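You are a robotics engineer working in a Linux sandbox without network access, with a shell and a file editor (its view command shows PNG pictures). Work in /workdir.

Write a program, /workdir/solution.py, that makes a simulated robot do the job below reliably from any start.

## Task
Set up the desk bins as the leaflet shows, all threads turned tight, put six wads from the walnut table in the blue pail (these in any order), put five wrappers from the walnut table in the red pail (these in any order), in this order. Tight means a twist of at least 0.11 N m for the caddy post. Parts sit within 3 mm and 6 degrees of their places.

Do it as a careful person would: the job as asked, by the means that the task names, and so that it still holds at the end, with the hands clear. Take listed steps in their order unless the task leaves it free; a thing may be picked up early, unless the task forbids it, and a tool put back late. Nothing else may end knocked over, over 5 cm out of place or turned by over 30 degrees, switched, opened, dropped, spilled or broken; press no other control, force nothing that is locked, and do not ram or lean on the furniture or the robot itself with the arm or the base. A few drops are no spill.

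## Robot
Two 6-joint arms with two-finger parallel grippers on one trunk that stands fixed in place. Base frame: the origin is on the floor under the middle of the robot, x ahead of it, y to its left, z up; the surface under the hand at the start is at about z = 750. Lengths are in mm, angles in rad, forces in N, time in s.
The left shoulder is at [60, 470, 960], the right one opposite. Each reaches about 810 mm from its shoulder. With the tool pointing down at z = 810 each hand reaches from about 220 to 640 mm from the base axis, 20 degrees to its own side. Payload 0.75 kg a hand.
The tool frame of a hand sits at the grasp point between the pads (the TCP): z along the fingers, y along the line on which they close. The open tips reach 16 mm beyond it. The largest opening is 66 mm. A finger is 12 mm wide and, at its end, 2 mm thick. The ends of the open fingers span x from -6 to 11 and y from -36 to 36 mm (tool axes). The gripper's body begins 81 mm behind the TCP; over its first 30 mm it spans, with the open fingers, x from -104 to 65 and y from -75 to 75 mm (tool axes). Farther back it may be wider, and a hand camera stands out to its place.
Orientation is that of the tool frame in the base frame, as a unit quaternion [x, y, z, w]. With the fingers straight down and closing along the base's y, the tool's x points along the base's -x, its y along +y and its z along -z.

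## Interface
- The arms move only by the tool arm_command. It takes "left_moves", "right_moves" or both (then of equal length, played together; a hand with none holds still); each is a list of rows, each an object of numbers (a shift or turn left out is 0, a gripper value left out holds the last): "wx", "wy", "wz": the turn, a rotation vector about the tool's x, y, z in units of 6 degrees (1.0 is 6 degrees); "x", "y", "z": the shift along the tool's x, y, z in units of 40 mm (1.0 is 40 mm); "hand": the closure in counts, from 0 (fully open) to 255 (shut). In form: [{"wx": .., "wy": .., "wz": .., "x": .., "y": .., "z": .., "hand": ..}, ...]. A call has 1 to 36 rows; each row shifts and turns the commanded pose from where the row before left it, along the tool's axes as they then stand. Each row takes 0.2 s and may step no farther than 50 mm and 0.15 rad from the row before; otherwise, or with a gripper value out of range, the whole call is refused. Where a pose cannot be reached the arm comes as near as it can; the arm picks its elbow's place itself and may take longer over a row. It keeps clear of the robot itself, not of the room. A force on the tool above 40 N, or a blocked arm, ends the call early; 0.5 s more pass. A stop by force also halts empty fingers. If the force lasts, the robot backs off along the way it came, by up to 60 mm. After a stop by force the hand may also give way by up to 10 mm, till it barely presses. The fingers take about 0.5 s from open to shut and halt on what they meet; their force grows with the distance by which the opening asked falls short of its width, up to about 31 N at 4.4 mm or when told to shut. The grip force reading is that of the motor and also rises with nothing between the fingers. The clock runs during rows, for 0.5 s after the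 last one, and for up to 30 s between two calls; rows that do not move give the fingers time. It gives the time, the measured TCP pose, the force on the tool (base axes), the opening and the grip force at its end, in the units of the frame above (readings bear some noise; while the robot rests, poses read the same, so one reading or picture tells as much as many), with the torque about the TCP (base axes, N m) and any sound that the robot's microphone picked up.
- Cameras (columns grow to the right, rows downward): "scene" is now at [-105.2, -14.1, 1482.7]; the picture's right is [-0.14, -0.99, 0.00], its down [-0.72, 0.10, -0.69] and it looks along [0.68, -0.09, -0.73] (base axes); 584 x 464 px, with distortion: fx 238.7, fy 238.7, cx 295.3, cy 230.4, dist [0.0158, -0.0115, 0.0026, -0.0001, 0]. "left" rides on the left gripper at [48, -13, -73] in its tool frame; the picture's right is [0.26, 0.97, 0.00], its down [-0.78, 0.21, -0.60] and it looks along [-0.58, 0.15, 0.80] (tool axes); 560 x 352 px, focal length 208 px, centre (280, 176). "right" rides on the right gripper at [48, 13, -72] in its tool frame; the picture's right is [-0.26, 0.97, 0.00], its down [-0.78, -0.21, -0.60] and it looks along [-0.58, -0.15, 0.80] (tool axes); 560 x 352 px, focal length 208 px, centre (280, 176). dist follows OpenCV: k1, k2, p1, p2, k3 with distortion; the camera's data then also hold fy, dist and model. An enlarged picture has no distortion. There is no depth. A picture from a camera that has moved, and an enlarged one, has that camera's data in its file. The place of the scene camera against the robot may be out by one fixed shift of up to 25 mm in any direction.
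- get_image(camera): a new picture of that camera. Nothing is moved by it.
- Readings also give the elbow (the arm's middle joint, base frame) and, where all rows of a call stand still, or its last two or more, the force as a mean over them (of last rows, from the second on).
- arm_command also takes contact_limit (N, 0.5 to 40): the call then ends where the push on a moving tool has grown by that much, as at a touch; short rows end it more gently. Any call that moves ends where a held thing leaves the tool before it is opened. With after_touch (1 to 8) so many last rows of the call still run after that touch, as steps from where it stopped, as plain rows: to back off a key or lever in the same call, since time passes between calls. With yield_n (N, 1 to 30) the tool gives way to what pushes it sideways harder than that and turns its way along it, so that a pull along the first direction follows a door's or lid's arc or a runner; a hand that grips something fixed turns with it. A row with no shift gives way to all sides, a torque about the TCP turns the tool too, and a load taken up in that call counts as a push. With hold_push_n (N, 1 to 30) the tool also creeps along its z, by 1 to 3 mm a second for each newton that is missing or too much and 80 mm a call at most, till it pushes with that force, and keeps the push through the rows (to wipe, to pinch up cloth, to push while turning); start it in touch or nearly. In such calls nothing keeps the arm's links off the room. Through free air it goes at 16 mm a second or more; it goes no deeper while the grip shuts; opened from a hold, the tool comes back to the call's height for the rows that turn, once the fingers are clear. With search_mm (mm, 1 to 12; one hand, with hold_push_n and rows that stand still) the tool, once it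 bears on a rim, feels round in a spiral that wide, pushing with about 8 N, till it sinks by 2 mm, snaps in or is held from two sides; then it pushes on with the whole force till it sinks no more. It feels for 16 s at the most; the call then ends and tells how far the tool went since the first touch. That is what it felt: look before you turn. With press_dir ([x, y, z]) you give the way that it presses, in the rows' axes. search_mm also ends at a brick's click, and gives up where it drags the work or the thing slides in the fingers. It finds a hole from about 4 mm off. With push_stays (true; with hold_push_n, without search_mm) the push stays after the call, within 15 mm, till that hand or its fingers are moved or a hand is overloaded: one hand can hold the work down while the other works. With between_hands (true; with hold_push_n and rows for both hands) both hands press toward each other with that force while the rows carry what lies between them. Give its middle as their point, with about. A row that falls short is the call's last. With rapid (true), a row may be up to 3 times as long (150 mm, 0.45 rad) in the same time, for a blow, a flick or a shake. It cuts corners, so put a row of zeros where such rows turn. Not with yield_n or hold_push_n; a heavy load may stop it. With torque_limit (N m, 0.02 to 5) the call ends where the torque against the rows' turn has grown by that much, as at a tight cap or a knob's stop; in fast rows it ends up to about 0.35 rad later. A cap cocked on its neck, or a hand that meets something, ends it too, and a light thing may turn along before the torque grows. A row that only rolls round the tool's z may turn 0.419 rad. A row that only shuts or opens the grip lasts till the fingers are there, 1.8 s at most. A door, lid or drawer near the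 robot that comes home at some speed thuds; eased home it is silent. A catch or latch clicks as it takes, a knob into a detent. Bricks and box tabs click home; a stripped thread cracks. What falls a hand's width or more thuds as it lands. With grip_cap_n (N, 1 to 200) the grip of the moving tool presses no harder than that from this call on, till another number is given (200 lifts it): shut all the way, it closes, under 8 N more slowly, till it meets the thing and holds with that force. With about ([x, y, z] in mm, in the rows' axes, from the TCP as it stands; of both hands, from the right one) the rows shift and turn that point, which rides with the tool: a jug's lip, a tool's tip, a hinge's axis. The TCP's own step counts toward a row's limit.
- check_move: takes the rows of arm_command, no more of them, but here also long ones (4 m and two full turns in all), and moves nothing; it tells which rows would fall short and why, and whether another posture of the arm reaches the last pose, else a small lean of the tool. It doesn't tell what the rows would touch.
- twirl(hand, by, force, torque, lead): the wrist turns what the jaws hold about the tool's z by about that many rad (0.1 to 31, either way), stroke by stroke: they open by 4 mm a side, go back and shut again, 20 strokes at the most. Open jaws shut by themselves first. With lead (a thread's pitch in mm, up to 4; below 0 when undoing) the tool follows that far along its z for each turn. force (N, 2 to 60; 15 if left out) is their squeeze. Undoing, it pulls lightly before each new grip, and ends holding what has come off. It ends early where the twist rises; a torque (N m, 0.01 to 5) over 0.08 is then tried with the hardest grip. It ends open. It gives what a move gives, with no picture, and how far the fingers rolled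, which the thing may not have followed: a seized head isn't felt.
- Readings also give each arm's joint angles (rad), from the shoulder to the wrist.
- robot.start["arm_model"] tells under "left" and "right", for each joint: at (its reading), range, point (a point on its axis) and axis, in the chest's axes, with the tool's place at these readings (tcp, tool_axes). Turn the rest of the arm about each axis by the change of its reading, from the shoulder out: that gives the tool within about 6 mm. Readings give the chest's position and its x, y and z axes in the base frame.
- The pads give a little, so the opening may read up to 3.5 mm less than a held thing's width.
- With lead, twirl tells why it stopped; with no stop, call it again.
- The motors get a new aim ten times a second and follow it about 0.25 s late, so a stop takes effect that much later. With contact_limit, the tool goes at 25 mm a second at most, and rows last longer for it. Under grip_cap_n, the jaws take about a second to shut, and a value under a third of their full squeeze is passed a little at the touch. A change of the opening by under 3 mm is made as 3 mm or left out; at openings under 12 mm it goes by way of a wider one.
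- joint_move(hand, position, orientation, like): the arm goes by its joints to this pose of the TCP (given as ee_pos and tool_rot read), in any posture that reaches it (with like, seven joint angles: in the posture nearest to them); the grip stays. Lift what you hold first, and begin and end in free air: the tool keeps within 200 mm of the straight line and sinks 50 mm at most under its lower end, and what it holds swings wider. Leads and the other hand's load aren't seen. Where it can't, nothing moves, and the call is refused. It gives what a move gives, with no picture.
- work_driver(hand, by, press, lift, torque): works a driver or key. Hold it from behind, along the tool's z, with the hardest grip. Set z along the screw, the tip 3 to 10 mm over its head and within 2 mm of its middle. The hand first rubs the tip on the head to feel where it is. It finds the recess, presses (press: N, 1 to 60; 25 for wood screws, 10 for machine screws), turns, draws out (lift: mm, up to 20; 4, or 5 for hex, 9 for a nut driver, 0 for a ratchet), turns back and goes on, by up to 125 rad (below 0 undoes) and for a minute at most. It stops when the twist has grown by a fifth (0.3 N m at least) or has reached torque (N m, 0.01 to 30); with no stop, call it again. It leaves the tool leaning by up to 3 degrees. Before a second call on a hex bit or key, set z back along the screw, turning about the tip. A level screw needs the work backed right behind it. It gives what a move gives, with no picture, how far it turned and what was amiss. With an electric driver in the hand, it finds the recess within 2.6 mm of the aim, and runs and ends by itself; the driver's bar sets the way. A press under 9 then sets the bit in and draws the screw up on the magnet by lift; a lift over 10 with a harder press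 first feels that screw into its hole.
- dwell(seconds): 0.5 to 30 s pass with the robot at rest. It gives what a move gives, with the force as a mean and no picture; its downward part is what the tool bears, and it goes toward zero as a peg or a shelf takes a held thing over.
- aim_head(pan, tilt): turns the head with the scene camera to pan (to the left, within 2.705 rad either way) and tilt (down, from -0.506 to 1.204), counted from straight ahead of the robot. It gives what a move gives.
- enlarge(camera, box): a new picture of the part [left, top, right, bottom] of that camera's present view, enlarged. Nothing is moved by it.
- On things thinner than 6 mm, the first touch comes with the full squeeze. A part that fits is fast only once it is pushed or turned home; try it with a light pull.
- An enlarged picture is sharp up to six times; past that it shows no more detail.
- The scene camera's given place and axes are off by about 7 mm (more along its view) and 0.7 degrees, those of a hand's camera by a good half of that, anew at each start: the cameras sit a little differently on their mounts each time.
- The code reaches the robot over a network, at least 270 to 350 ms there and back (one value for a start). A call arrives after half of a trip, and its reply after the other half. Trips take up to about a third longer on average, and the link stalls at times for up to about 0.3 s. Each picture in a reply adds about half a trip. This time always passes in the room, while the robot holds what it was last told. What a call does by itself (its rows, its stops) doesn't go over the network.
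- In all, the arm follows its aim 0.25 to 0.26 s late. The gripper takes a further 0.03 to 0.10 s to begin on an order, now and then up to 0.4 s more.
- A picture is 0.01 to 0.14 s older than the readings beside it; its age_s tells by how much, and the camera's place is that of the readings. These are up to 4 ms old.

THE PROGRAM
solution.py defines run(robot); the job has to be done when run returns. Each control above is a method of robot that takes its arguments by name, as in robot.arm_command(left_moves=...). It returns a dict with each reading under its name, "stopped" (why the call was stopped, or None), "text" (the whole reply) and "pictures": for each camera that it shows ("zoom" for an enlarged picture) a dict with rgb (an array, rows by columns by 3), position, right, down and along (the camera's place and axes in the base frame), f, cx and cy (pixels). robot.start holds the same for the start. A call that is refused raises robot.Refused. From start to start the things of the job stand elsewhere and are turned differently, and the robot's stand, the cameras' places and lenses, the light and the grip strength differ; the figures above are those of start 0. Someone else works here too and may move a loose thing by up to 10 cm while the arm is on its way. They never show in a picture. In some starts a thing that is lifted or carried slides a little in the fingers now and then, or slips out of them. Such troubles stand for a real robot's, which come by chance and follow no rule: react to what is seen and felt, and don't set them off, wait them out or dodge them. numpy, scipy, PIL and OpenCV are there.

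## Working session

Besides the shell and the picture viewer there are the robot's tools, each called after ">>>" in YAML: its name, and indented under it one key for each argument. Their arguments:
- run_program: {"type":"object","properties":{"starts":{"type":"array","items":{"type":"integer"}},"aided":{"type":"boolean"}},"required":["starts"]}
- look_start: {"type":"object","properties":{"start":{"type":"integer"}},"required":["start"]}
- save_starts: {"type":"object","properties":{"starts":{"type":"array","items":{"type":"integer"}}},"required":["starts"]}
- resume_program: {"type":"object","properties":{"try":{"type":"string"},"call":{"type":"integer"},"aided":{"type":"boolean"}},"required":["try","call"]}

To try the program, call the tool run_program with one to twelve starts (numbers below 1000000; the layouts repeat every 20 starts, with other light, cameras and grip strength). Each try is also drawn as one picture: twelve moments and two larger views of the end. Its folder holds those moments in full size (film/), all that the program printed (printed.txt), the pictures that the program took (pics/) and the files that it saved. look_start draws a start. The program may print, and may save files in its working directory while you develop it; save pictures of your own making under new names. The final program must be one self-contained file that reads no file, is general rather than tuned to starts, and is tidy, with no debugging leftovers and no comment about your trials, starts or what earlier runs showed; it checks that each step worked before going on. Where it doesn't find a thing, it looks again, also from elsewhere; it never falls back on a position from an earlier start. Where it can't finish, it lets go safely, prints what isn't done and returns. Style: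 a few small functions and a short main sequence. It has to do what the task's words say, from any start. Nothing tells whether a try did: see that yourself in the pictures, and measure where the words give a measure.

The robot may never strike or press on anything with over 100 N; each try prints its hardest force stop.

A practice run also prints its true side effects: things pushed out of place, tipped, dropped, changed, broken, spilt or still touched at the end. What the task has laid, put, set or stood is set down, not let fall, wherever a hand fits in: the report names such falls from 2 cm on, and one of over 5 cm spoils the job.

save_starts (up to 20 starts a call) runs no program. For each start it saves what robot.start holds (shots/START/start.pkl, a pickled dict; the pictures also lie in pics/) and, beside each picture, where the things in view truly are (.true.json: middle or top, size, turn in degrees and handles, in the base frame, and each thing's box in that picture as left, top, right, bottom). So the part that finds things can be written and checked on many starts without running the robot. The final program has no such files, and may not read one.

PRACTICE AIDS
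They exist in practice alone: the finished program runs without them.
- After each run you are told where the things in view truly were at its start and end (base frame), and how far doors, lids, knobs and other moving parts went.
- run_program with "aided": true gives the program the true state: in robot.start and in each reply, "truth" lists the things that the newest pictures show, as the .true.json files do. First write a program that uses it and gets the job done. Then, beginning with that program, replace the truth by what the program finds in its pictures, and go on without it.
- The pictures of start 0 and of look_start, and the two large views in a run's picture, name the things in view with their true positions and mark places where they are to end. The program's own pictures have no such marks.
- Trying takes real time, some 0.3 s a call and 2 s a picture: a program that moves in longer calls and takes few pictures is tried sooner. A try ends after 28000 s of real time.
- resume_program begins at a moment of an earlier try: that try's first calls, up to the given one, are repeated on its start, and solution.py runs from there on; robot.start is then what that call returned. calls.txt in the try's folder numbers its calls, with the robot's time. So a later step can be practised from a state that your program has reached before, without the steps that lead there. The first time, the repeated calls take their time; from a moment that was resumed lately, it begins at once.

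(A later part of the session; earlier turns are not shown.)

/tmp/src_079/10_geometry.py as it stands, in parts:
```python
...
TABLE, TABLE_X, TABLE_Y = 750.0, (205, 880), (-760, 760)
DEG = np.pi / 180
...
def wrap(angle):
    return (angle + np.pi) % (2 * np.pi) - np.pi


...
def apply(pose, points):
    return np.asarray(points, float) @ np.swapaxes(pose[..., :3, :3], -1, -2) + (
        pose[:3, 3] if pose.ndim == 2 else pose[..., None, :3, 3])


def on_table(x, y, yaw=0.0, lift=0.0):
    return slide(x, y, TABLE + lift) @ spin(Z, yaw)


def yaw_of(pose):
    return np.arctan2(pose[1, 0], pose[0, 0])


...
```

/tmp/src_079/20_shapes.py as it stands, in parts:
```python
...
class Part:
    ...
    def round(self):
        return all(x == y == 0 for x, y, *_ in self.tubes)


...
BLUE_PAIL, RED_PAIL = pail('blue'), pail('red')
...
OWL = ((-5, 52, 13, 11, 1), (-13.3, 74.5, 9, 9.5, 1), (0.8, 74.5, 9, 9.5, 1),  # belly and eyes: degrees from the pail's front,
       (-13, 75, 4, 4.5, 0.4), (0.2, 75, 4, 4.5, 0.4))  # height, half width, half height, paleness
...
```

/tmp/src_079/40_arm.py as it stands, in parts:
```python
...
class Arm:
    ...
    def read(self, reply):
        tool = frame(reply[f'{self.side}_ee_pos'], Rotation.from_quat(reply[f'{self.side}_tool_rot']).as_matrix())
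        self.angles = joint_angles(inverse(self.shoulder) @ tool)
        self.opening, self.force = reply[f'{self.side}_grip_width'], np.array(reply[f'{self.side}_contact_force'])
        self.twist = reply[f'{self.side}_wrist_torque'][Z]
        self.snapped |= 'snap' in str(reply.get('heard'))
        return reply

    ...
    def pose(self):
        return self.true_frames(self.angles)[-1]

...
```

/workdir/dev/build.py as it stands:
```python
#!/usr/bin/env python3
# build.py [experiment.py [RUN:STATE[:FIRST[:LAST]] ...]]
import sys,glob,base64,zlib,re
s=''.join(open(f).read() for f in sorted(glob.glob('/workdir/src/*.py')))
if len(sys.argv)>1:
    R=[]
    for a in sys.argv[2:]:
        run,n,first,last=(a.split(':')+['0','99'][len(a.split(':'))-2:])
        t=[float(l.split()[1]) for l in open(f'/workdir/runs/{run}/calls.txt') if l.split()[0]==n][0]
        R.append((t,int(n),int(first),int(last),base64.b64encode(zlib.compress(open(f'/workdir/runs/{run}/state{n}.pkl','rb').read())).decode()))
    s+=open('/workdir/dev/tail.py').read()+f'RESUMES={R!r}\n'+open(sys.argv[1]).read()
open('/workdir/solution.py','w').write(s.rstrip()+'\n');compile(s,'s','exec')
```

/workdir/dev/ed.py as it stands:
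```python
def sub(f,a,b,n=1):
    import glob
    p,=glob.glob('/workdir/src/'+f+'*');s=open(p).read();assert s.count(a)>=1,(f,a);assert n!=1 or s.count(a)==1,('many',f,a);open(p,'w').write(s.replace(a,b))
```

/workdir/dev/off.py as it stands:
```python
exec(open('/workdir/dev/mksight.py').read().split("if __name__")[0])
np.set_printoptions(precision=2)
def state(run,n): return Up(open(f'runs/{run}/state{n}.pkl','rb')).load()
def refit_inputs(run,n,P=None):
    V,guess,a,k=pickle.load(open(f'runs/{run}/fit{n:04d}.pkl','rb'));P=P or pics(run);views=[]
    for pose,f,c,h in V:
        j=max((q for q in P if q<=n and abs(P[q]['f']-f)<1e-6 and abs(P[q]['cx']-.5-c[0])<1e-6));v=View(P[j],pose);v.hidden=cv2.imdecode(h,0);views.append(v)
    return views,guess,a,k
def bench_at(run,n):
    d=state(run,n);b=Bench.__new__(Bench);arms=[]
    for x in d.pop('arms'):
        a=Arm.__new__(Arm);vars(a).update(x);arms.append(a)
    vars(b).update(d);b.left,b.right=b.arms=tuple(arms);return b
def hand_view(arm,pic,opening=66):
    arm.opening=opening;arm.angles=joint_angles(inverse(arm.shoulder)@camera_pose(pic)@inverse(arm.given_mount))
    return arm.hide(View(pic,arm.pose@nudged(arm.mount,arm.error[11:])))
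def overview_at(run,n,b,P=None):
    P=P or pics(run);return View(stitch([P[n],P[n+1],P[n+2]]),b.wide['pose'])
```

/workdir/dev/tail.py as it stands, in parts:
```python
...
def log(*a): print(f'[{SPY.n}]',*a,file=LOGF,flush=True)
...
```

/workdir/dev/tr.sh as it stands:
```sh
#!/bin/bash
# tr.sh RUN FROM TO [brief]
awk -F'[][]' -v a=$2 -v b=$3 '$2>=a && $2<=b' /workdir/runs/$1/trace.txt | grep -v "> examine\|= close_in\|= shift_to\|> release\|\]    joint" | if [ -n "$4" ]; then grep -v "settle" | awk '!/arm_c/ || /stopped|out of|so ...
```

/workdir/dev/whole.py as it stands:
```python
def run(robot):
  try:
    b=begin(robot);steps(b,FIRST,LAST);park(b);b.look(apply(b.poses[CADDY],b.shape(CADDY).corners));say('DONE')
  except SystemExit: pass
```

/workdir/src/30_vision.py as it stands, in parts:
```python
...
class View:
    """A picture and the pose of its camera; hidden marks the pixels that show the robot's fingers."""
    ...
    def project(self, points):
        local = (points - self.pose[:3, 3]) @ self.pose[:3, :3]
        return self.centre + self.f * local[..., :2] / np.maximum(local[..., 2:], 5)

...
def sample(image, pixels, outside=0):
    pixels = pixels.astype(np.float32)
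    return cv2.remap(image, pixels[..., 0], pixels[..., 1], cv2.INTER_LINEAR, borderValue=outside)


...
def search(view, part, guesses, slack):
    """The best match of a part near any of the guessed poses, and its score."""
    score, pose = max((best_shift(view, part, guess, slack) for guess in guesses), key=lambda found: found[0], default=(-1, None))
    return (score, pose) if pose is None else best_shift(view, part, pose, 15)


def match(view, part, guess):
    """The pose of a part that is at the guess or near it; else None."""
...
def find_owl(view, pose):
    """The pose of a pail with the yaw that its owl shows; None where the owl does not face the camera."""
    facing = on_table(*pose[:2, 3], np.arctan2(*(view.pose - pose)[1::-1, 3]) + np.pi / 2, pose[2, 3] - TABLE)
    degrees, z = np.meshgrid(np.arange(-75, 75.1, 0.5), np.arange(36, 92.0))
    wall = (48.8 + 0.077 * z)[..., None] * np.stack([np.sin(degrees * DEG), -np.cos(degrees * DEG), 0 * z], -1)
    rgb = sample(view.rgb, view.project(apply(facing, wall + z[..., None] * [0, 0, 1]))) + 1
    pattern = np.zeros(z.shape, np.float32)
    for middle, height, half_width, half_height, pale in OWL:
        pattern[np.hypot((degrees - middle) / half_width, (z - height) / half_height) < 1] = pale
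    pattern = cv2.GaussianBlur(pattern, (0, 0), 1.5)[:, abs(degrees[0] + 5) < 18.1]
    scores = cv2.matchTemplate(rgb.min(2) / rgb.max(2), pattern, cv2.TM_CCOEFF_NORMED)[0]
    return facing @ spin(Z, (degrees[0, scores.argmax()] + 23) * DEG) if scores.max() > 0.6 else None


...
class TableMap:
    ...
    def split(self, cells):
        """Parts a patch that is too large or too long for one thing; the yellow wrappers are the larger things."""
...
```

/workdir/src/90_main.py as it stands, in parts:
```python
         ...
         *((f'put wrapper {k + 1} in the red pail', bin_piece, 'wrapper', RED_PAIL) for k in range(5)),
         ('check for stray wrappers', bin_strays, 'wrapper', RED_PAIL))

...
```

View /tmp/m.png

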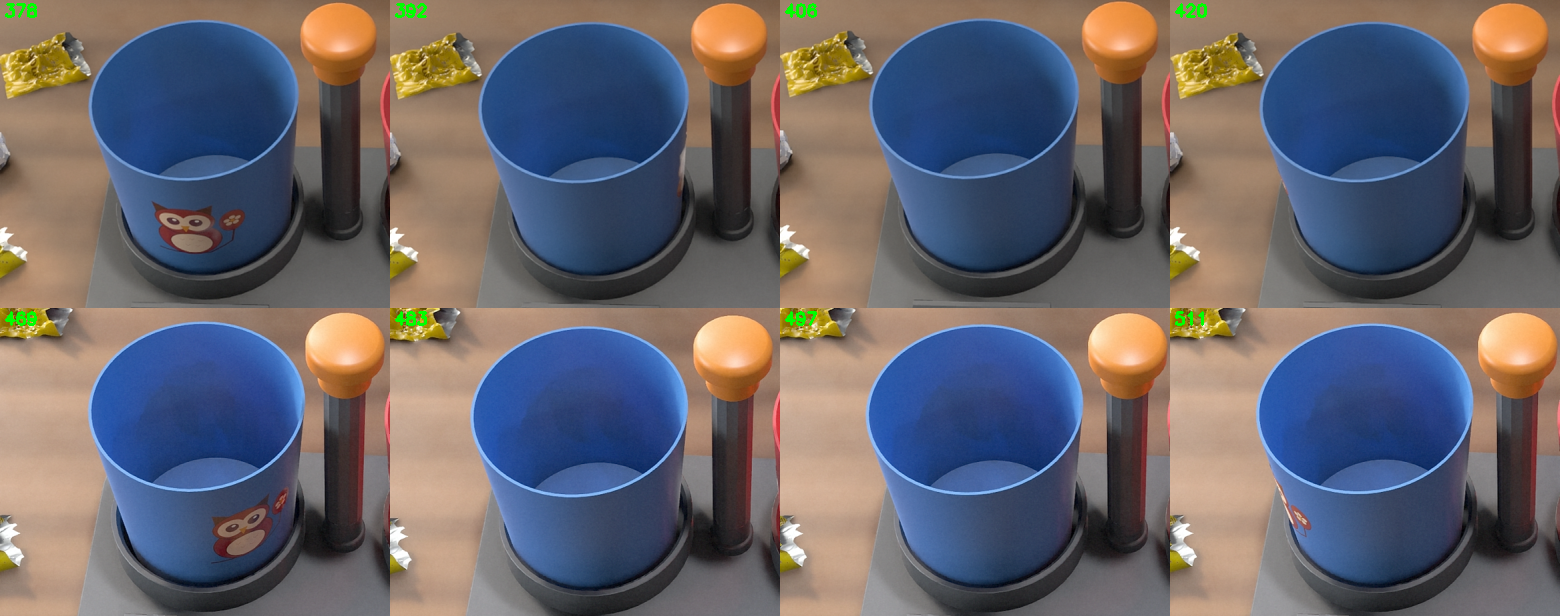

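```bash
cd /workdir && cat > /tmp/ow.py <<'EOF'
exec(open('/workdir/dev/off.py').read())
import re
D=[]
for d in sorted(glob.glob('runs/081_start*')+glob.glob('runs/079_start*')+glob.glob('runs/072_start*')+glob.glob('runs/071_start*')):
    if not os.path.isdir(d): continue
    run=os.path.basename(d);T=open(d+'/trace.txt').read().split('\n');L=[]
    for i,l in enumerate(T):
        m=re.match(r'\[(\d+)\] = sight_owl (\w+) pail -> (\w+)',l)
        if m:
            f=re.search(r'fit \w+ pail <\[\s*([-\d.]+)\s+([-\d.]+)\s+([-\d.]+)\s*\].*TRUE \[[^\]]*\] y(-?\d+)',T[i-1])
            if f: L.append((int(m[1]),m[2],m[3]=='True',[float(f[k]) for k in (1,2,3,4)]))
    S=sorted(int(re.findall(r'state(\d+)',f)[0]) for f in glob.glob(d+'/state*.pkl'))
    calls=[int(l.split()[0]) for l in open(d+'/calls.txt') if 'enlarge' in l]
    F=sorted(glob.glob(f'{d}/pics/*_zoom.png'),key=lambda f:int(os.path.basename(f).split('_')[0]))
    M=dict(zip(calls[len(calls)-len(F):],F))
    for c,col,ok,(x,y,z,yaw) in L[:22]:
        b=bench_at(run,max([s for s in S if s<=c],default=S[0]))
        j=json.load(open(M[c][:-4]+'.json'));j['rgb']=cv2.imread(M[c])[:,:,::-1].copy()
        view=View(j,b.wide['pose']);pose=on_table(x,y,0,z-TABLE)
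        facing = on_table(*pose[:2, 3], np.arctan2(*(view.pose - pose)[1::-1, 3]) + np.pi / 2, pose[2, 3] - TABLE)
        degrees, zz = np.meshgrid(np.arange(-75, 75.1, 0.5), np.arange(26, 102.0))
        wall = (48.8 + 0.077 * zz)[..., None] * np.stack([np.sin(degrees * DEG), -np.cos(degrees * DEG), 0 * zz], -1)
        rgb = sample(view.rgb, view.project(apply(facing, wall + zz[..., None] * [0, 0, 1]))) + 1
        D.append((run,c,col,ok,wrap(yaw*DEG-yaw_of(facing))/DEG,rgb,len(b.mounted)))
pickle.dump(D,open('/tmp/ow.pkl','wb'));print(len(D))
EOF
python3 /tmp/ow.py && cat > /tmp/ow2.py <<'EOF'
exec(open('/workdir/dev/off.py').read())
D=pickle.load(open('/tmp/ow.pkl','rb'))
degrees, z = np.meshgrid(np.arange(-75, 75.1, 0.5), np.arange(36, 92.0))
pattern = np.zeros(z.shape, np.float32)
for middle, height, half_width, half_height, pale in OWL:
    pattern[np.hypot((degrees - middle) / half_width, (z - height) / half_height) < 1] = pale
pattern = cv2.GaussianBlur(pattern, (0, 0), 1.5)[:, abs(degrees[0] + 5) < 18.1]
F={'minmax':lambda r:r.min(2)/r.max(2),'min':lambda r:r.min(2),'logmin':lambda r:np.log(r.min(2)),'R*G':lambda r:np.sqrt(r[...,0]*r[...,1]),'minRG':lambda r:r[...,:2].min(2),'G':lambda r:r[...,1].copy()}
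for n,f in F.items():
  for rows in (0,4):
    R=[]
    for run,c,col,ok,rel,rgb,k in D:
        s=cv2.matchTemplate(f(rgb[10-rows:66+rows]).astype(np.float32),pattern,cv2.TM_CCOEFF_NORMED).max(0)
        R.append((rel,s.max(),degrees[0,s.argmax()]+23-rel,col=='blue'))
    R=np.array(R,float);vis=abs(R[:,0])<40;hid=abs(R[:,0])>85
    print(n,rows,'visible',vis.sum(),'blue',np.percentile(R[vis&(R[:,3]==1),1],[0,2,10,50]).round(2),'red',np.percentile(R[vis&(R[:,3]==0),1],[0,2,10,50]).round(2),'hidden',np.percentile(R[hid,1],[90,100]).round(2),'err',np.percentile(R[vis,2],[0,2,16,50,84,98,100]).round(1))
EOF
python3 /tmp/ow2.py
```

```text
530
minmax 0 visible 406 blue [0.51 0.53 0.67 0.8 ] red [0.8  0.83 0.85 0.92] hidden [0.26 0.41] err [-2.  -1.5 -0.8 -0.2  0.3  0.9  1.6]
minmax 4 visible 406 blue [0.52 0.55 0.69 0.81] red [0.82 0.88 0.9  0.93] hidden [0.32 0.46] err [-2.  -1.4 -0.8 -0.2  0.3  0.9  1.5]
min 0 visible 406 blue [0.58 0.61 0.76 0.9 ] red [0.78 0.8  0.83 0.91] hidden [0.34 0.39] err [-2.1 -1.6 -1.  -0.4  0.2  0.9  1.1]
min 4 visible 406 blue [0.85 0.86 0.88 0.9 ] red [0.86 0.88 0.9  0.92] hidden [0.36 0.42] err [-2.1 -1.5 -0.9 -0.4  0.2  0.8  1.1]
logmin 0 visible 406 blue [0.59 0.62 0.72 0.87] red [0.75 0.77 0.8  0.89] hidden [0.34 0.4 ] err [-2.1 -1.7 -0.9 -0.4  0.2  0.9  1.1]
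logmin 4 visible 406 blue [0.8  0.83 0.85 0.88] red [0.83 0.84 0.86 0.91] hidden [0.36 0.42] err [-2.1 -1.5 -0.9 -0.4  0.2  0.9  1.1]
R*G 0 visible 406 blue [0.57 0.61 0.79 0.91] red [0.75 0.76 0.8  0.89] hidden [0.33 0.41] err [-2.1 -1.7 -1.  -0.4  0.2  0.9  1.2]
R*G 4 visible 406 blue [0.86 0.87 0.9  0.92] red [0.83 0.85 0.86 0.9 ] hidden [0.36 0.43] err [-2.1 -1.7 -1.  -0.4  0.2  0.9  1.2]
minRG 0 visible 406 blue [0.59 0.62 0.78 0.92] red [0.81 0.82 0.85 0.92] hidden [0.34 0.39] err [-2.1 -1.6 -1.  -0.4  0.2  0.9  1.2]
minRG 4 visible 406 blue [0.88 0.89 0.9  0.92] red [0.89 0.9  0.91 0.93] hidden [0.36 0.42] err [-2.1 -1.5 -0.9 -0.4  0.3  0.9  1.2]
G 0 visible 406 blue [0.52 0.56 0.72 0.88] red [0.81 0.82 0.85 0.92] hidden [0.41 0.46] err [-2.1 -1.5 -0.9 -0.4  0.2  0.9  1.2]
G 4 visible 406 blue [0.83 0.83 0.85 0.88] red [0.89 0.9  0.91 0.93] hidden [0.41 0.48] err [-2.1 -1.5 -0.9 -0.4  0.2  0.9  1.2]
```

```bash
cd /workdir && python3 - <<'EOF'
exec(open('dev/ed.py').read())
sub('30','np.arange(36, 92.0))','np.arange(31, 97.0))')
sub('30','''wall + z[..., None] * [0, 0, 1]))) + 1
''','''wall + z[..., None] * [0, 0, 1])))
''')
sub('30','(0, 0), 1.5)[:, abs(degrees[0] + 5) < 18.1]','(0, 0), 1.5)[5:-5, abs(degrees[0] + 5) < 18.1]')
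sub('30','cv2.matchTemplate(rgb.min(2) / rgb.max(2), pattern, cv2.TM_CCOEFF_NORMED)[0]','cv2.matchTemplate(rgb[..., :2].min(2), pattern, cv2.TM_CCOEFF_NORMED).max(0)')
EOF
W=150 dev/tr.sh 081_start121 1655 1990 b | grep -A1 -B0 "STEP\|> sight_owl\|trouble" | grep -v "^--\|> sight" | head -60;  grep "fit caddy" runs/081_start121/trace.txt | tail -3 | cut -c1-150
```

```text
[1656] fit red pail <[353. -74.7 758. ] y-93.0 t0.0> d [ 0.3 -0.1 0. -0. 0. -0. ] share 1.00 TRUE [346, -78, 818] y160 t0
[1670] fit red pail <[355.1 -77.1 758. ] y-180.0 t0.0> d [ 2.1 -2.4 0. 0. 0. 0. ] share 0.98 TRUE [348, -81, 818] y-108 t0
[1684] fit red pail <[354.8 -77.4 758. ] y-93.0 t0.0> d [-0.4 -0.3 0. -0. 0. -0. ] share 0.99 TRUE [347, -81, 818] y-93 t0
[1684] STEP lay the yellow ring on
[1684] > pick_for yellow ring . left a(12, 4, 4)
[1720] STEP snap the yellow ring home
[1723] fit yellow ring <[361.1 83.1 866. ] y-93.0 t0.0> d [ 0.1 -2. 0. 0. 0. 0. ] share 0.59 TRUE [357, 79, 875] y-159 t0
[1731] STEP lay the green ring on
[1731] > pick_for green ring . right a(12, 4, 4)
[1736] ## trouble mount green ring . : the green ring is no longer where it was
[1736] checkpoint trouble 1736
[1736] > recover
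[1795] ## trouble mount green ring . : the green ring does not go into its place
[1795] checkpoint trouble 1795
[1795] > recover
[1867] STEP snap the green ring home
[1870] fit green ring <[354.9 -73.6 866. ] y-92.8 t0.0> d [ 1.3 0.2 0. -0. 0. 0. ] share 0.49 TRUE [349, -78, 875] y-59 t0
[1879] STEP check the owls
[1882] fit blue pail <[363.2 85.7 758. ] y-92.8 t0.0> d [ 1.7 -0.4 0. 0. -0. 0. ] share 0.71 TRUE [357, 81, 818] y-90 t0
[1883] fit red pail <[356.1 -74.7 758. ] y-92.8 t0.0> d [ 2.4 -1. 0. -0. -0. -0. ] share 1.00 TRUE [349, -78, 818] y-95 t0
[1883] STEP put the red sign in
[1883] > pick_for red sign . right a(1, 4, 4)
[1924] STEP put the blue sign in
[1924] > pick_for blue sign . right a(1, 4, 4)
[1982] STEP check the owls again
[1983] fit blue pail <[363.3 85.7 758. ] y-92.9 t0.0> d [ 1.7 -0.2 0. 0. -0. 0. ] share 0.73 TRUE [357, 81, 818] y-91 t0
[1984] fit red pail <[356.1 -74.7 758. ] y-92.9 t0.0> d [ 2.8 -0.8 0. -0. -0. -0. ] share 1.00 TRUE [349, -78, 818] y-95 t0
[1984] STEP put wad 1 in the blue pail
[1984] > close_in left wad . <[ 0. 0. 18.5] y150.0 t0.0>
[2202]   fit caddy <[343.4   6.8 750. ] y-92.7 t0.0> d [ 0.  0.  0.  0. -0.  0.] share 0.67 TRUE [339, 3, 765] y-93 t0
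[2221]   fit caddy <[343.4   6.8 750. ] y-92.7 t0.0> d [-0. -0.  0.  0. -0.  0.] share 0.67 TRUE [339, 3, 765] y-93 t0
[2231]   fit caddy <[343.4   6.7 750. ] y-93.0 t0.0> d [ 0.1 -0.1  0.   0.  -0.  -0.2] share 0.64 TRUE [339, 3, 765] y-93 t0
```

```bash
cd /workdir && cat dev/hist.py | head -20; grep -n "truth" dev/tail.py | cut -c1-260
```

```text
exec(open('/workdir/dev/off.py').read())
import re
for run in sys.argv[1:]:
  ns=sorted(int(re.findall(r'state(\d+)',f)[0]) for f in glob.glob(f'runs/{run}/state*.pkl'))
  last=[]
  for n in ns:
    b=bench_at(run,n)
    s=sorted((int(q[0,3]),int(q[1,3])) for p,q in b.poses.items() if p.name in('wrapper',))
    if len(s)!=len(last) or any(np.hypot(a[0]-c[0],a[1]-c[1])>15 for a,c in zip(s,last)): print(run,n,s)
    last=s
9:    def __init__(s,robot,n=0): s.r=robot;s.start=robot.start;s.Refused=robot.Refused;s.n=n;s.last=robot.start;s.truth=None
15:            if r.get('truth') and r.get('pictures'): s.truth=r['truth']
19:                extra=[l for l in r['text'].split('\n') if not l.startswith(('stops so far','left joints','right joints','left_','right_','time_s','chest','head','truth'))]
52:            log('  fit',sights[0][1].name,show(pose),'d',change_between(guess,pose)/[1,1,1,DEG,DEG,DEG],f'share {share:.2f}',*[f"TRUE {t['centre']} y{t.get('yaw')} t{t.get('tilt')}".replace('.0','') for t in SPY.truth or () if 'centre' in t and getattr(NAME
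```

```bash
cd /workdir && W=120 dev/tr.sh 081_start121 2130 2236 | grep -A9 "= way_into" | grep "arm_c r\|way_into" | cut -c1-125 | head -50
```

```text
[2145] = way_into right red pail 47.20 -> (a(18, 6),<[353.5 -73.8 882. ] y-126.5 t0.0>,.) 0.4s
[2146] arm_c r n=12 p=[348.3 -95.1 929.6] F=[-0.9 -1.8 -0.5] w=37.2 T=0.0 t=3784.8
[2149] arm_c r n=8 p=[352.7 -84.2 855.8] F=[ 0.6 -0.3 2.7] w=37.2 T=0.03 t=3788.5
[2150] arm_c r n=1 p=[352.4 -84.1 855. ] F=[-0.1 0.8 1.8] w=47.2 T=-0.04 t=3789.7
[2151] arm_c r n=6 p=[351.4 -83.6 915.6] F=[ 1. 0.8 -2.7] w=47.2 T=0.03 t=3791.8
[2152] arm_c r n=1 p=[351.3 -83.2 916.7] F=[ 1.1 1.2 -2. ] w=66.0 T=-0.03 t=3793.0
[2163] = way_into right red pail 48.20 -> (a(18, 6),<[353.5 -74. 882. ] y-51.5 t0.0>,.) 0.4s
[2164] arm_c r n=10 p=[347.1 -94.9 921.9] F=[ 1.1 2.1 -1.5] w=38.2 T=0.0 t=3818.0
[2167] arm_c r n=8 p=[351.8 -84.4 860.7] F=[-0.8 0.2 0.6] w=38.2 T=-0.02 t=3821.6
[2168] arm_c r n=1 p=[351.5 -84.3 860.3] F=[-0.7 -0.8 1.4] w=48.2 T=0.01 t=3822.7
[2169] arm_c r n=5 p=[350.9 -84. 914.4] F=[ 0.9 0.4 -2.2] w=48.2 T=-0.01 t=3824.6
[2170] arm_c r n=1 p=[351.3 -83. 917.1] F=[-0.2 0.5 -2.8] w=66.0 T=0.0 t=3825.8
[2181] = way_into left red pail 46.20 -> (a(18, 6),<[353.3 -74. 882. ] y-77.2 t16.0>,.) 0.5s
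[2199] = way_into left red pail 43.50 -> (a(18, 6),<[353.5 -73.8 882. ] y-77.2 t16.0>,.) 0.5s
[2218] = way_into left red pail 49.00 -> (a(18, 6),<[353.6 -73.8 882. ] y-77.2 t16.0>,.) 0.5s
```

```bash
cd /workdir && python3 dev/build.py dev/whole.py && cat > /tmp/ow3.py <<'EOF'
exec(open('/workdir/dev/off.py').read())
run=sys.argv[1];d='runs/'+run;b=bench_at(run,int(sys.argv[2]))
calls=[int(l.split()[0]) for l in open(d+'/calls.txt') if 'enlarge' in l]
F=sorted(glob.glob(f'{d}/pics/*_zoom.png'),key=lambda f:int(os.path.basename(f).split('_')[0]))
for c,f in zip(calls[len(calls)-len(F):],F):
    j=json.load(open(f[:-4]+'.json'))
    if c>=int(sys.argv[2]) and j['position'][2]>1400 and j['f']>1000:
        j['rgb']=cv2.imread(f)[:,:,::-1].copy();v=View(j,b.wide['pose'])
        r=[find_owl(v,b.poses[p]) for p in (BLUE_PAIL,RED_PAIL)]
        print(c,[None if q is None else round(yaw_of(q)/DEG,1) for q in r],end='; ')
EOF
python3 /tmp/ow3.py 081_start121 1984 | sed 's/np.float64//g'; echo;  W=120 dev/tr.sh 081_start121 2181 2226 | grep -A9 "= way_into" | grep "arm_c l" | cut -c1-125 | head -16
```

```text
1984 [None, (-95.1)]; 1998 [(-90.4), (-95.1)]; 2015 [(-90.4), (-95.1)]; 2032 [(-90.4), (-95.1)]; 2051 [(-90.4), (-95.1)]; 2070 [(-90.4), (-95.1)]; 2089 [(-90.4), (-95.1)]; 2099 [(-90.4), (-95.1)]; 2115 [(-90.4), (-95.1)]; 2119 [(-90.4), (-95.1)]; 2127 [(-90.4), (-95.1)]; 2131 [(-90.4), (-95.1)]; 2132 [(-90.4), (-95.1)]; 2148 [(-90.4), (-95.1)]; 2166 [(-90.4), (-95.1)]; 2184 [(-90.4), (-95.1)]; 2202 [(-90.4), (-95.1)]; 2221 [(-90.4), (-95.1)]; 2231 [(-90.4), (-95.6)]; 2236 [(-90.4), (-95.6)]; 
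[2182] arm_c l n=17 p=[339.1 -77. 934.1] F=[-4. 8.8 -1.5] w=36.2 T=0.06 t=3853.8
[2185] arm_c l n=5 p=[349.2 -72.8 889.3] F=[ 0.5 -1.3 0.8] w=36.2 T=0.03 t=3856.9
[2186] arm_c l n=1 p=[349.1 -72.6 886. ] F=[ 0.4 -1. 1.5] w=46.2 T=-0.01 t=3858.0
[2187] arm_c l n=4 p=[344.8 -64.7 913.3] F=[ 4.7 -8.2 -0.1] w=46.2 T=0.01 t=3859.7
[2188] arm_c l n=1 p=[344.1 -64.5 911.9] F=[ 2.9 -5.8 1. ] w=66.0 T=0.02 t=3861.3
[2200] arm_c l n=24 p=[338.5 -75.1 934.8] F=[-5. 7.9 -1.9] w=33.5 T=-0.02 t=3887.9
[2203] arm_c l n=8 p=[352.3 -75.7 872.2] F=[0. 0.1 1.4] w=33.5 T=0.03 t=3891.6
[2204] arm_c l n=1 p=[352.2 -74.6 868.1] F=[-2.1 5.8 -0.5] w=43.5 T=-0.01 t=3892.9
[2205] arm_c l n=5 p=[345.4 -62.9 916.2] F=[ 1.3 -3. -2.3] w=43.5 T=0.0 t=3894.8
[2206] arm_c l n=1 p=[345.2 -63.1 915.4] F=[ 2.5 -5.6 1.1] w=65.5 T=-0.02 t=3896.5
[2219] arm_c l n=14 p=[339.6 -74. 929.5] F=[-5.2 7.9 -1.7] w=39.0 T=-0.04 t=3921.3
[2222] arm_c l n=7 p=[350.7 -74.3 870.6] F=[-0.4 -0.9 1.6] w=39.0 T=0.0 t=3924.8
[2223] arm_c l n=1 p=[350.3 -73.6 865.4] F=[ 0.8 -0.6 0.2] w=49.0 T=-0.01 t=3926.0
[2224] arm_c l n=5 p=[344. -62.8 910.3] F=[ 2.4 -5.5 -0.2] w=49.0 T=-0.02 t=3927.9
[2225] arm_c l n=1 p=[343.8 -63. 908.8] F=[ 3.5 -5.2 0.1] w=66.0 T=-0.01 t=3929.6
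```

```bash
cd /workdir && python3 - <<'EOF'
exec(open('dev/ed.py').read())
sub('90','''('check for stray wrappers', bin_strays, 'wrapper', RED_PAIL))''','''('check for stray wrappers', bin_strays, 'wrapper', RED_PAIL),
         ('check the owls a last time', owls_to_front, 4 * DEG))''')
EOF
grep -n "LAST" dev/build.py dev/tail.py | cut -c1-200; grep "checkpoint" runs/081_start114/trace.txt | awk '{printf "%s %s %s %s; ",$1,$3,$4,$5}' | cut -c1-900; echo; W=165 dev/tr.sh 081_start114 440 470 | grep -v "weigh\|trim" | tail -32; sed -n 9,132p src/80_steps.py
```

```text
dev/build.py:2:# build.py [experiment.py [RUN:STATE[:FIRST[:LAST]] ...]]
dev/tail.py:98:    global SPY,FIRST,LAST
dev/tail.py:100:    FIRST,LAST=RESUME[2:4] if RESUME else (0,99)
[29] find the things; [66] calibrate the arms; [81] trouble 81 ; [237] bring the caddy; [275] calibrate the arms; [391] screw the post; [399] set the caddy; [468] trouble 468 ; [548] snap the knob; [584] put the blue; [621] put the red; [764] turn the owls; [799] lay the yellow; [810] snap the yellow; [845] lay the green; [857] snap the green; [861] check the owls; [901] put the red; [955] put the blue; [957] check the owls; [974] put wad 1; [990] put wad 2; [1007] put wad 3; [1023] put wad 4; [1043] put wad 5; [1065] put wad 6; [1073] check for stray; [1092] put wrapper 1; [1110] put wrapper 2; [1128] put wrapper 3; [1146] put wrapper 4; [1165] put wrapper 5; [1173] check for stray; 

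[445] is_down knob False 13.3<10.5 [ 2.1 -3.7 12.9 -0.9 -0.3 0. ] w 36.1
[446] arm_c l n=6 p=[352.1 -22.6 945.1] F=[ 0. 1.2 -3.4] w=36.1 T=-0.04 t=770.8
[447] arm_c l n=3 p=[351.9 -21.9 952.9] F=[-3.3 6.6 -2.7] w=36.1 T=-0.01 t=772.4
[448] fit knob <[353.1 -14. 933.5] y-152.5 t0.3> d [ 1.4 -1.4 -0.4 0.1 0.3 -0. ] share 0.99 TRUE [355, -15, 950] y-124 t2
[450] fit caddy <[337.5 -10.6 750. ] y-93.0 t0.0> d [ 0.1 -0. 0. 0. 0. 0. ] share 0.86 TRUE [340, -11, 765] y-93 t0
[451] arm_c l n=2 p=[350.9 -19.4 940.5] F=[ 5.2 -8.5 0.4] w=36.1 T=0.05 t=775.2
[452] arm_c l n=11 p=[351.3 -19. 942.1] F=[-1.8 3.9 -1.4] w=36.1 T=-0.04 t=778.3
[452] settle [-0.6 -0.3 -2.6 0.1 0.1 0.2] -> [-0.3 0.1 -1. 0.1 0.1 0.2] 1
[453] arm_c l n=5 p=[352.3 -19.8 938.2] F=[-0.2 -1.7 11.4] w=36.1 T=0.05 t=780.2
[454] arm_c l n=2 p=[352.4 -19.8 938.1] F=[-1.5 3.1 9.2] w=36.1 T=0.02 t=781.4
[455] fit knob <[353.1 -11.6 917. ] y-153.0 t0.6> d [ 0.6 -0.8 -1.9 0. 0.3 -0. ] share 0.98 TRUE [355, -13, 933] y-125 t2
[455] is_down knob False 11.2<10.5 [ 1.6 -1.8 11. -0.5 0.1 -0. ] w 36.1
[456] arm_c l n=6 p=[352.2 -19.1 940.7] F=[ 1.2 -0.3 -2.8] w=36.1 T=-0.02 t=784.0
[457] arm_c l n=3 p=[351.8 -18.4 950. ] F=[ 0.6 -0.1 -3.1] w=36.1 T=0.0 t=785.7
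[458] arm_c l n=1 p=[352.2 -20.4 955.1] F=[-3.4 6.5 -1.7] w=36.1 T=-0.02 t=786.8
[459] fit knob <[353. -12.2 934.4] y-153.0 t0.2> d [ 1. -1.2 -1.7 0.1 0.3 -0. ] share 1.00 TRUE [355, -14, 951] y-125 t3
[461] fit caddy <[337.6 -10.7 750. ] y-93.0 t0.0> d [ 0. -0. 0. -0. 0. -0.] share 0.86 TRUE [340, -11, 765] y-93 t0
[462] arm_c l n=2 p=[352.4 -21.9 947. ] F=[ 3.3 -6.1 0.8] w=36.1 T=0.03 t=789.7
[463] arm_c l n=11 p=[352. -20.9 942.6] F=[ 1.8 -1.1 -0.6] w=36.1 T=0.03 t=792.8
[463] settle [ 0.8 -1.2 3.8 -0.2 -0.3 0.2] -> [ 0.4 -0.2 -0.5 -0.3 -0.1 0. ] 1
[464] arm_c l n=6 p=[352.9 -21.4 938.8] F=[-0.5 -0.4 12.7] w=36.1 T=0.06 t=794.8
[465] arm_c l n=3 p=[353.1 -21.2 938.5] F=[-0.4 0.9 12.1] w=36.1 T=0.02 t=796.3
[466] fit knob <[353.5 -12.9 917.7] y-153.1 t0.4> d [ 0.4 -0.9 -1.6 -0. 0.3 0. ] share 0.93 TRUE [356, -14, 934] y-125 t3
[466] is_down knob False 11.8<10.5 [ 2. -1.5 11.7 -0.4 0.1 -0.1] w 36.1
[467] arm_c l n=6 p=[352.4 -20.7 943.8] F=[-0.8 0.9 -3. ] w=36.1 T=-0.03 t=798.9
[468] arm_c l n=2 p=[352. -20.1 950.3] F=[-0.1 -0.7 -2.7] w=36.1 T=-0.02 t=800.1
[468] ! put_in the knob does not go into its place
[468] ## trouble mount knob . : the knob does not go into its place
[468] checkpoint trouble 468
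[468] > recover
[469] arm_c l n=1 p=[352. -20. 951.2] F=[ 1.3 -0.3 -2.7] w=36.1 T=-0.03 t=801.2
[470] arm_c l n=24 p=[ 281. 519. 1082.9] F=[2. 0.6 0.8] w=36.1 T=0.0 t=806.9
def seat(bench, part):
    return bench.poses[CADDY] @ SEATS[part]


def any_way_round(place):
    return place @ spin(Z, ALL_ROUND[::2])


def height_above(arm, place):
    """How far the highest point of the load's foot is above its place."""
    off = change_between(place, arm.pose @ arm.load_pose)
    return off[Z] + arm.load.radius * np.hypot(*off[3:5])


def see_past_load(bench, arm, part):
    """A part's pose as both cameras show it past the loaded hand."""
    guess, shape = bench.poses[part], bench.shape(part)
    views = arm.look(apply(guess, shape.corners)), bench.look(apply(guess, shape.corners))
    for view in views:
        view.hidden |= cv2.dilate(view.silhouette(arm.load, arm.pose @ arm.load_pose), disc(7))
    pose, share = fit([(view, shape) for view in views], guess, ON_TABLE)
    if share < 0.45:
        raise Trouble(f'the {part.name} is no longer where it was')
    return pose


def check_caddy(bench, arm):
    """Looks where the caddy is; gives how it has moved."""
    before = bench.poses[CADDY]
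    bench.place_caddy(see_past_load(bench, arm, CADDY))
    return bench.poses[CADDY] @ inverse(before)


def clear_of_knob(bench, place):
    return slide(*0.15 * (place - seat(bench, POST))[:2, 3]) @ place


def lift_off(bench, arm, place, above):
    arm.go(holding(arm, place, above), 6)
    arm.go(holding(arm, clear_of_knob(bench, place), above + 10), 6)


def measure_up(bench, arm, place, above):
    """Brings the load over its place on the caddy and measures both; gives that place as it is now seen."""
    park(bench)
    travel(bench, arm, arm.angles_for(holding(arm, clear_of_knob(bench, place), above)))
    locate_load(bench, arm)
    place = check_caddy(bench, arm) @ place
    for pail, ring in RING_OF.items():
        if arm.load is ring:  # a pail has play in its well
            place = slide(*(see_past_load(bench, arm, pail) - place)[:2, 3]) @ place
    return place


def push_down(arm, place, above, force):
    """Lowers the load to so far above its place and then bears on it."""
    arm.go(holding(arm, place, above), 4)
    arm.follow([arm.angles_for(holding(arm, place, above))], 5, push=force)


def is_down(bench, arm, place, height):
    """Tells whether the load is over its place and less than so far above it; all but the post may have swivelled in the fingers."""
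    if arm.load is not POST:
        locate_load(bench, arm, hidden_foot(arm.load))
    return height_above(arm, place) < height and distance(arm.pose @ arm.load_pose, place) < 6


def put_in(bench, arm, place, mouth):
    """Brings the load past the mouth of its seat, which is so far above its place; it tries round about if it bears on the rim.

    Gives the place where it has gone in.
    """
    for shift in SEARCH[:3] if arm.load in RINGS else SEARCH:
        place = measure_up(bench, arm, place, mouth + 16)
        aim = slide(*shift + bench.vary(0.5, 2)) @ place
        arm.go(holding(arm, aim, mouth + 6))
        arm.settle(holding(arm, aim, mouth + 6))
        push_down(arm, aim, mouth - 5.5, 2)
        if is_down(bench, arm, aim, mouth - 1.5):
            return aim
        lift_off(bench, arm, aim, mouth + 6)
    raise Trouble(f'the {arm.load.name} does not go into its place')


def hook_in(bench, arm, place, mouth, offsets=(-3.3, 2.5)):
    """Puts the load's held end in first, as a tipped edge finds its way; then draws that end to its stop and levels the load.

    The offsets toward the held end are those at which it enters and to which it is drawn.
    """
    to_hand = unit(inverse(arm.load_pose)[:3, 3] * [1, 1, 0])
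    tipped = nudged(slide(z=arm.load.radius * TIP), np.r_[0, 0, 0, TIP * np.cross([0, 0, 1], to_hand)])
    entry, drawn = slide(*offsets[0] * to_hand) @ tipped, slide(*offsets[1] * to_hand)
    place = put_in(bench, arm, place @ entry, mouth) @ inverse(entry)
    arm.go(holding(arm, place @ drawn @ tipped, mouth - 6), 3)
    arm.go(holding(arm, place @ drawn, mouth - 6), 3)
    return place


def snap_home(arm, tool):
    """Bears down from this pose ever harder; tells whether a snap was heard."""
    for force in (12, 18, 24, 30, 35):
        if arm.snapped or arm.follow([arm.angles_for(tool)], 5, push=force):
            break
    arm.relax()
    return arm.snapped


def let_go(bench, arm):
    bench.mounted.add(arm.load)
    release(bench, arm, grips_of(arm.load).opening)


def mount(bench, part, put):
    """Puts a part in its seat, and looks whether it has stayed there."""
    if part not in bench.mounted:
        put(bench, part)
    look_round(bench)
    place = seat(bench, part)
    pose, share = fit([(bench.look(apply(place, part.corners)), bench.shape(part))], place, ON_TABLE)
    if share < 0.35 or distance(pose, place) > 7:
        bench.mounted.remove(part)
        raise Trouble(f'the {part.name} has not stayed in its seat')
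```

```bash
cd /workdir && cat > dev/ends.py <<'EOF'
#!/usr/bin/env python3
# ends.py BATCH : the last zoom picture of each try
import sys,glob,os,cv2,numpy as np
ims=[]
for d in sorted(glob.glob(f'/workdir/runs/{sys.argv[1]}_start*'),key=lambda d:int(d.split('start')[-1])):
    F=sorted(glob.glob(d+'/pics/*_zoom.png'),key=lambda f:int(os.path.basename(f).split('_')[0]))
    im=(255*(cv2.resize(cv2.imread(F[-1]),(390,308),interpolation=cv2.INTER_AREA)/255.)**.75).astype(np.uint8)
    cv2.putText(im,d.split('start')[-1],(4,16),0,.6,(0,255,0),2);ims.append(im)
ims+=[ims[0]*0]*(-len(ims)%4)
cv2.imwrite('/tmp/m.png',np.vstack([np.hstack(ims[i:i+4]) for i in range(0,len(ims),4)]))
EOF
chmod +x dev/ends.py; dev/ends.py 081; python3 dev/build.py dev/whole.py
```

```text
(no output)
```

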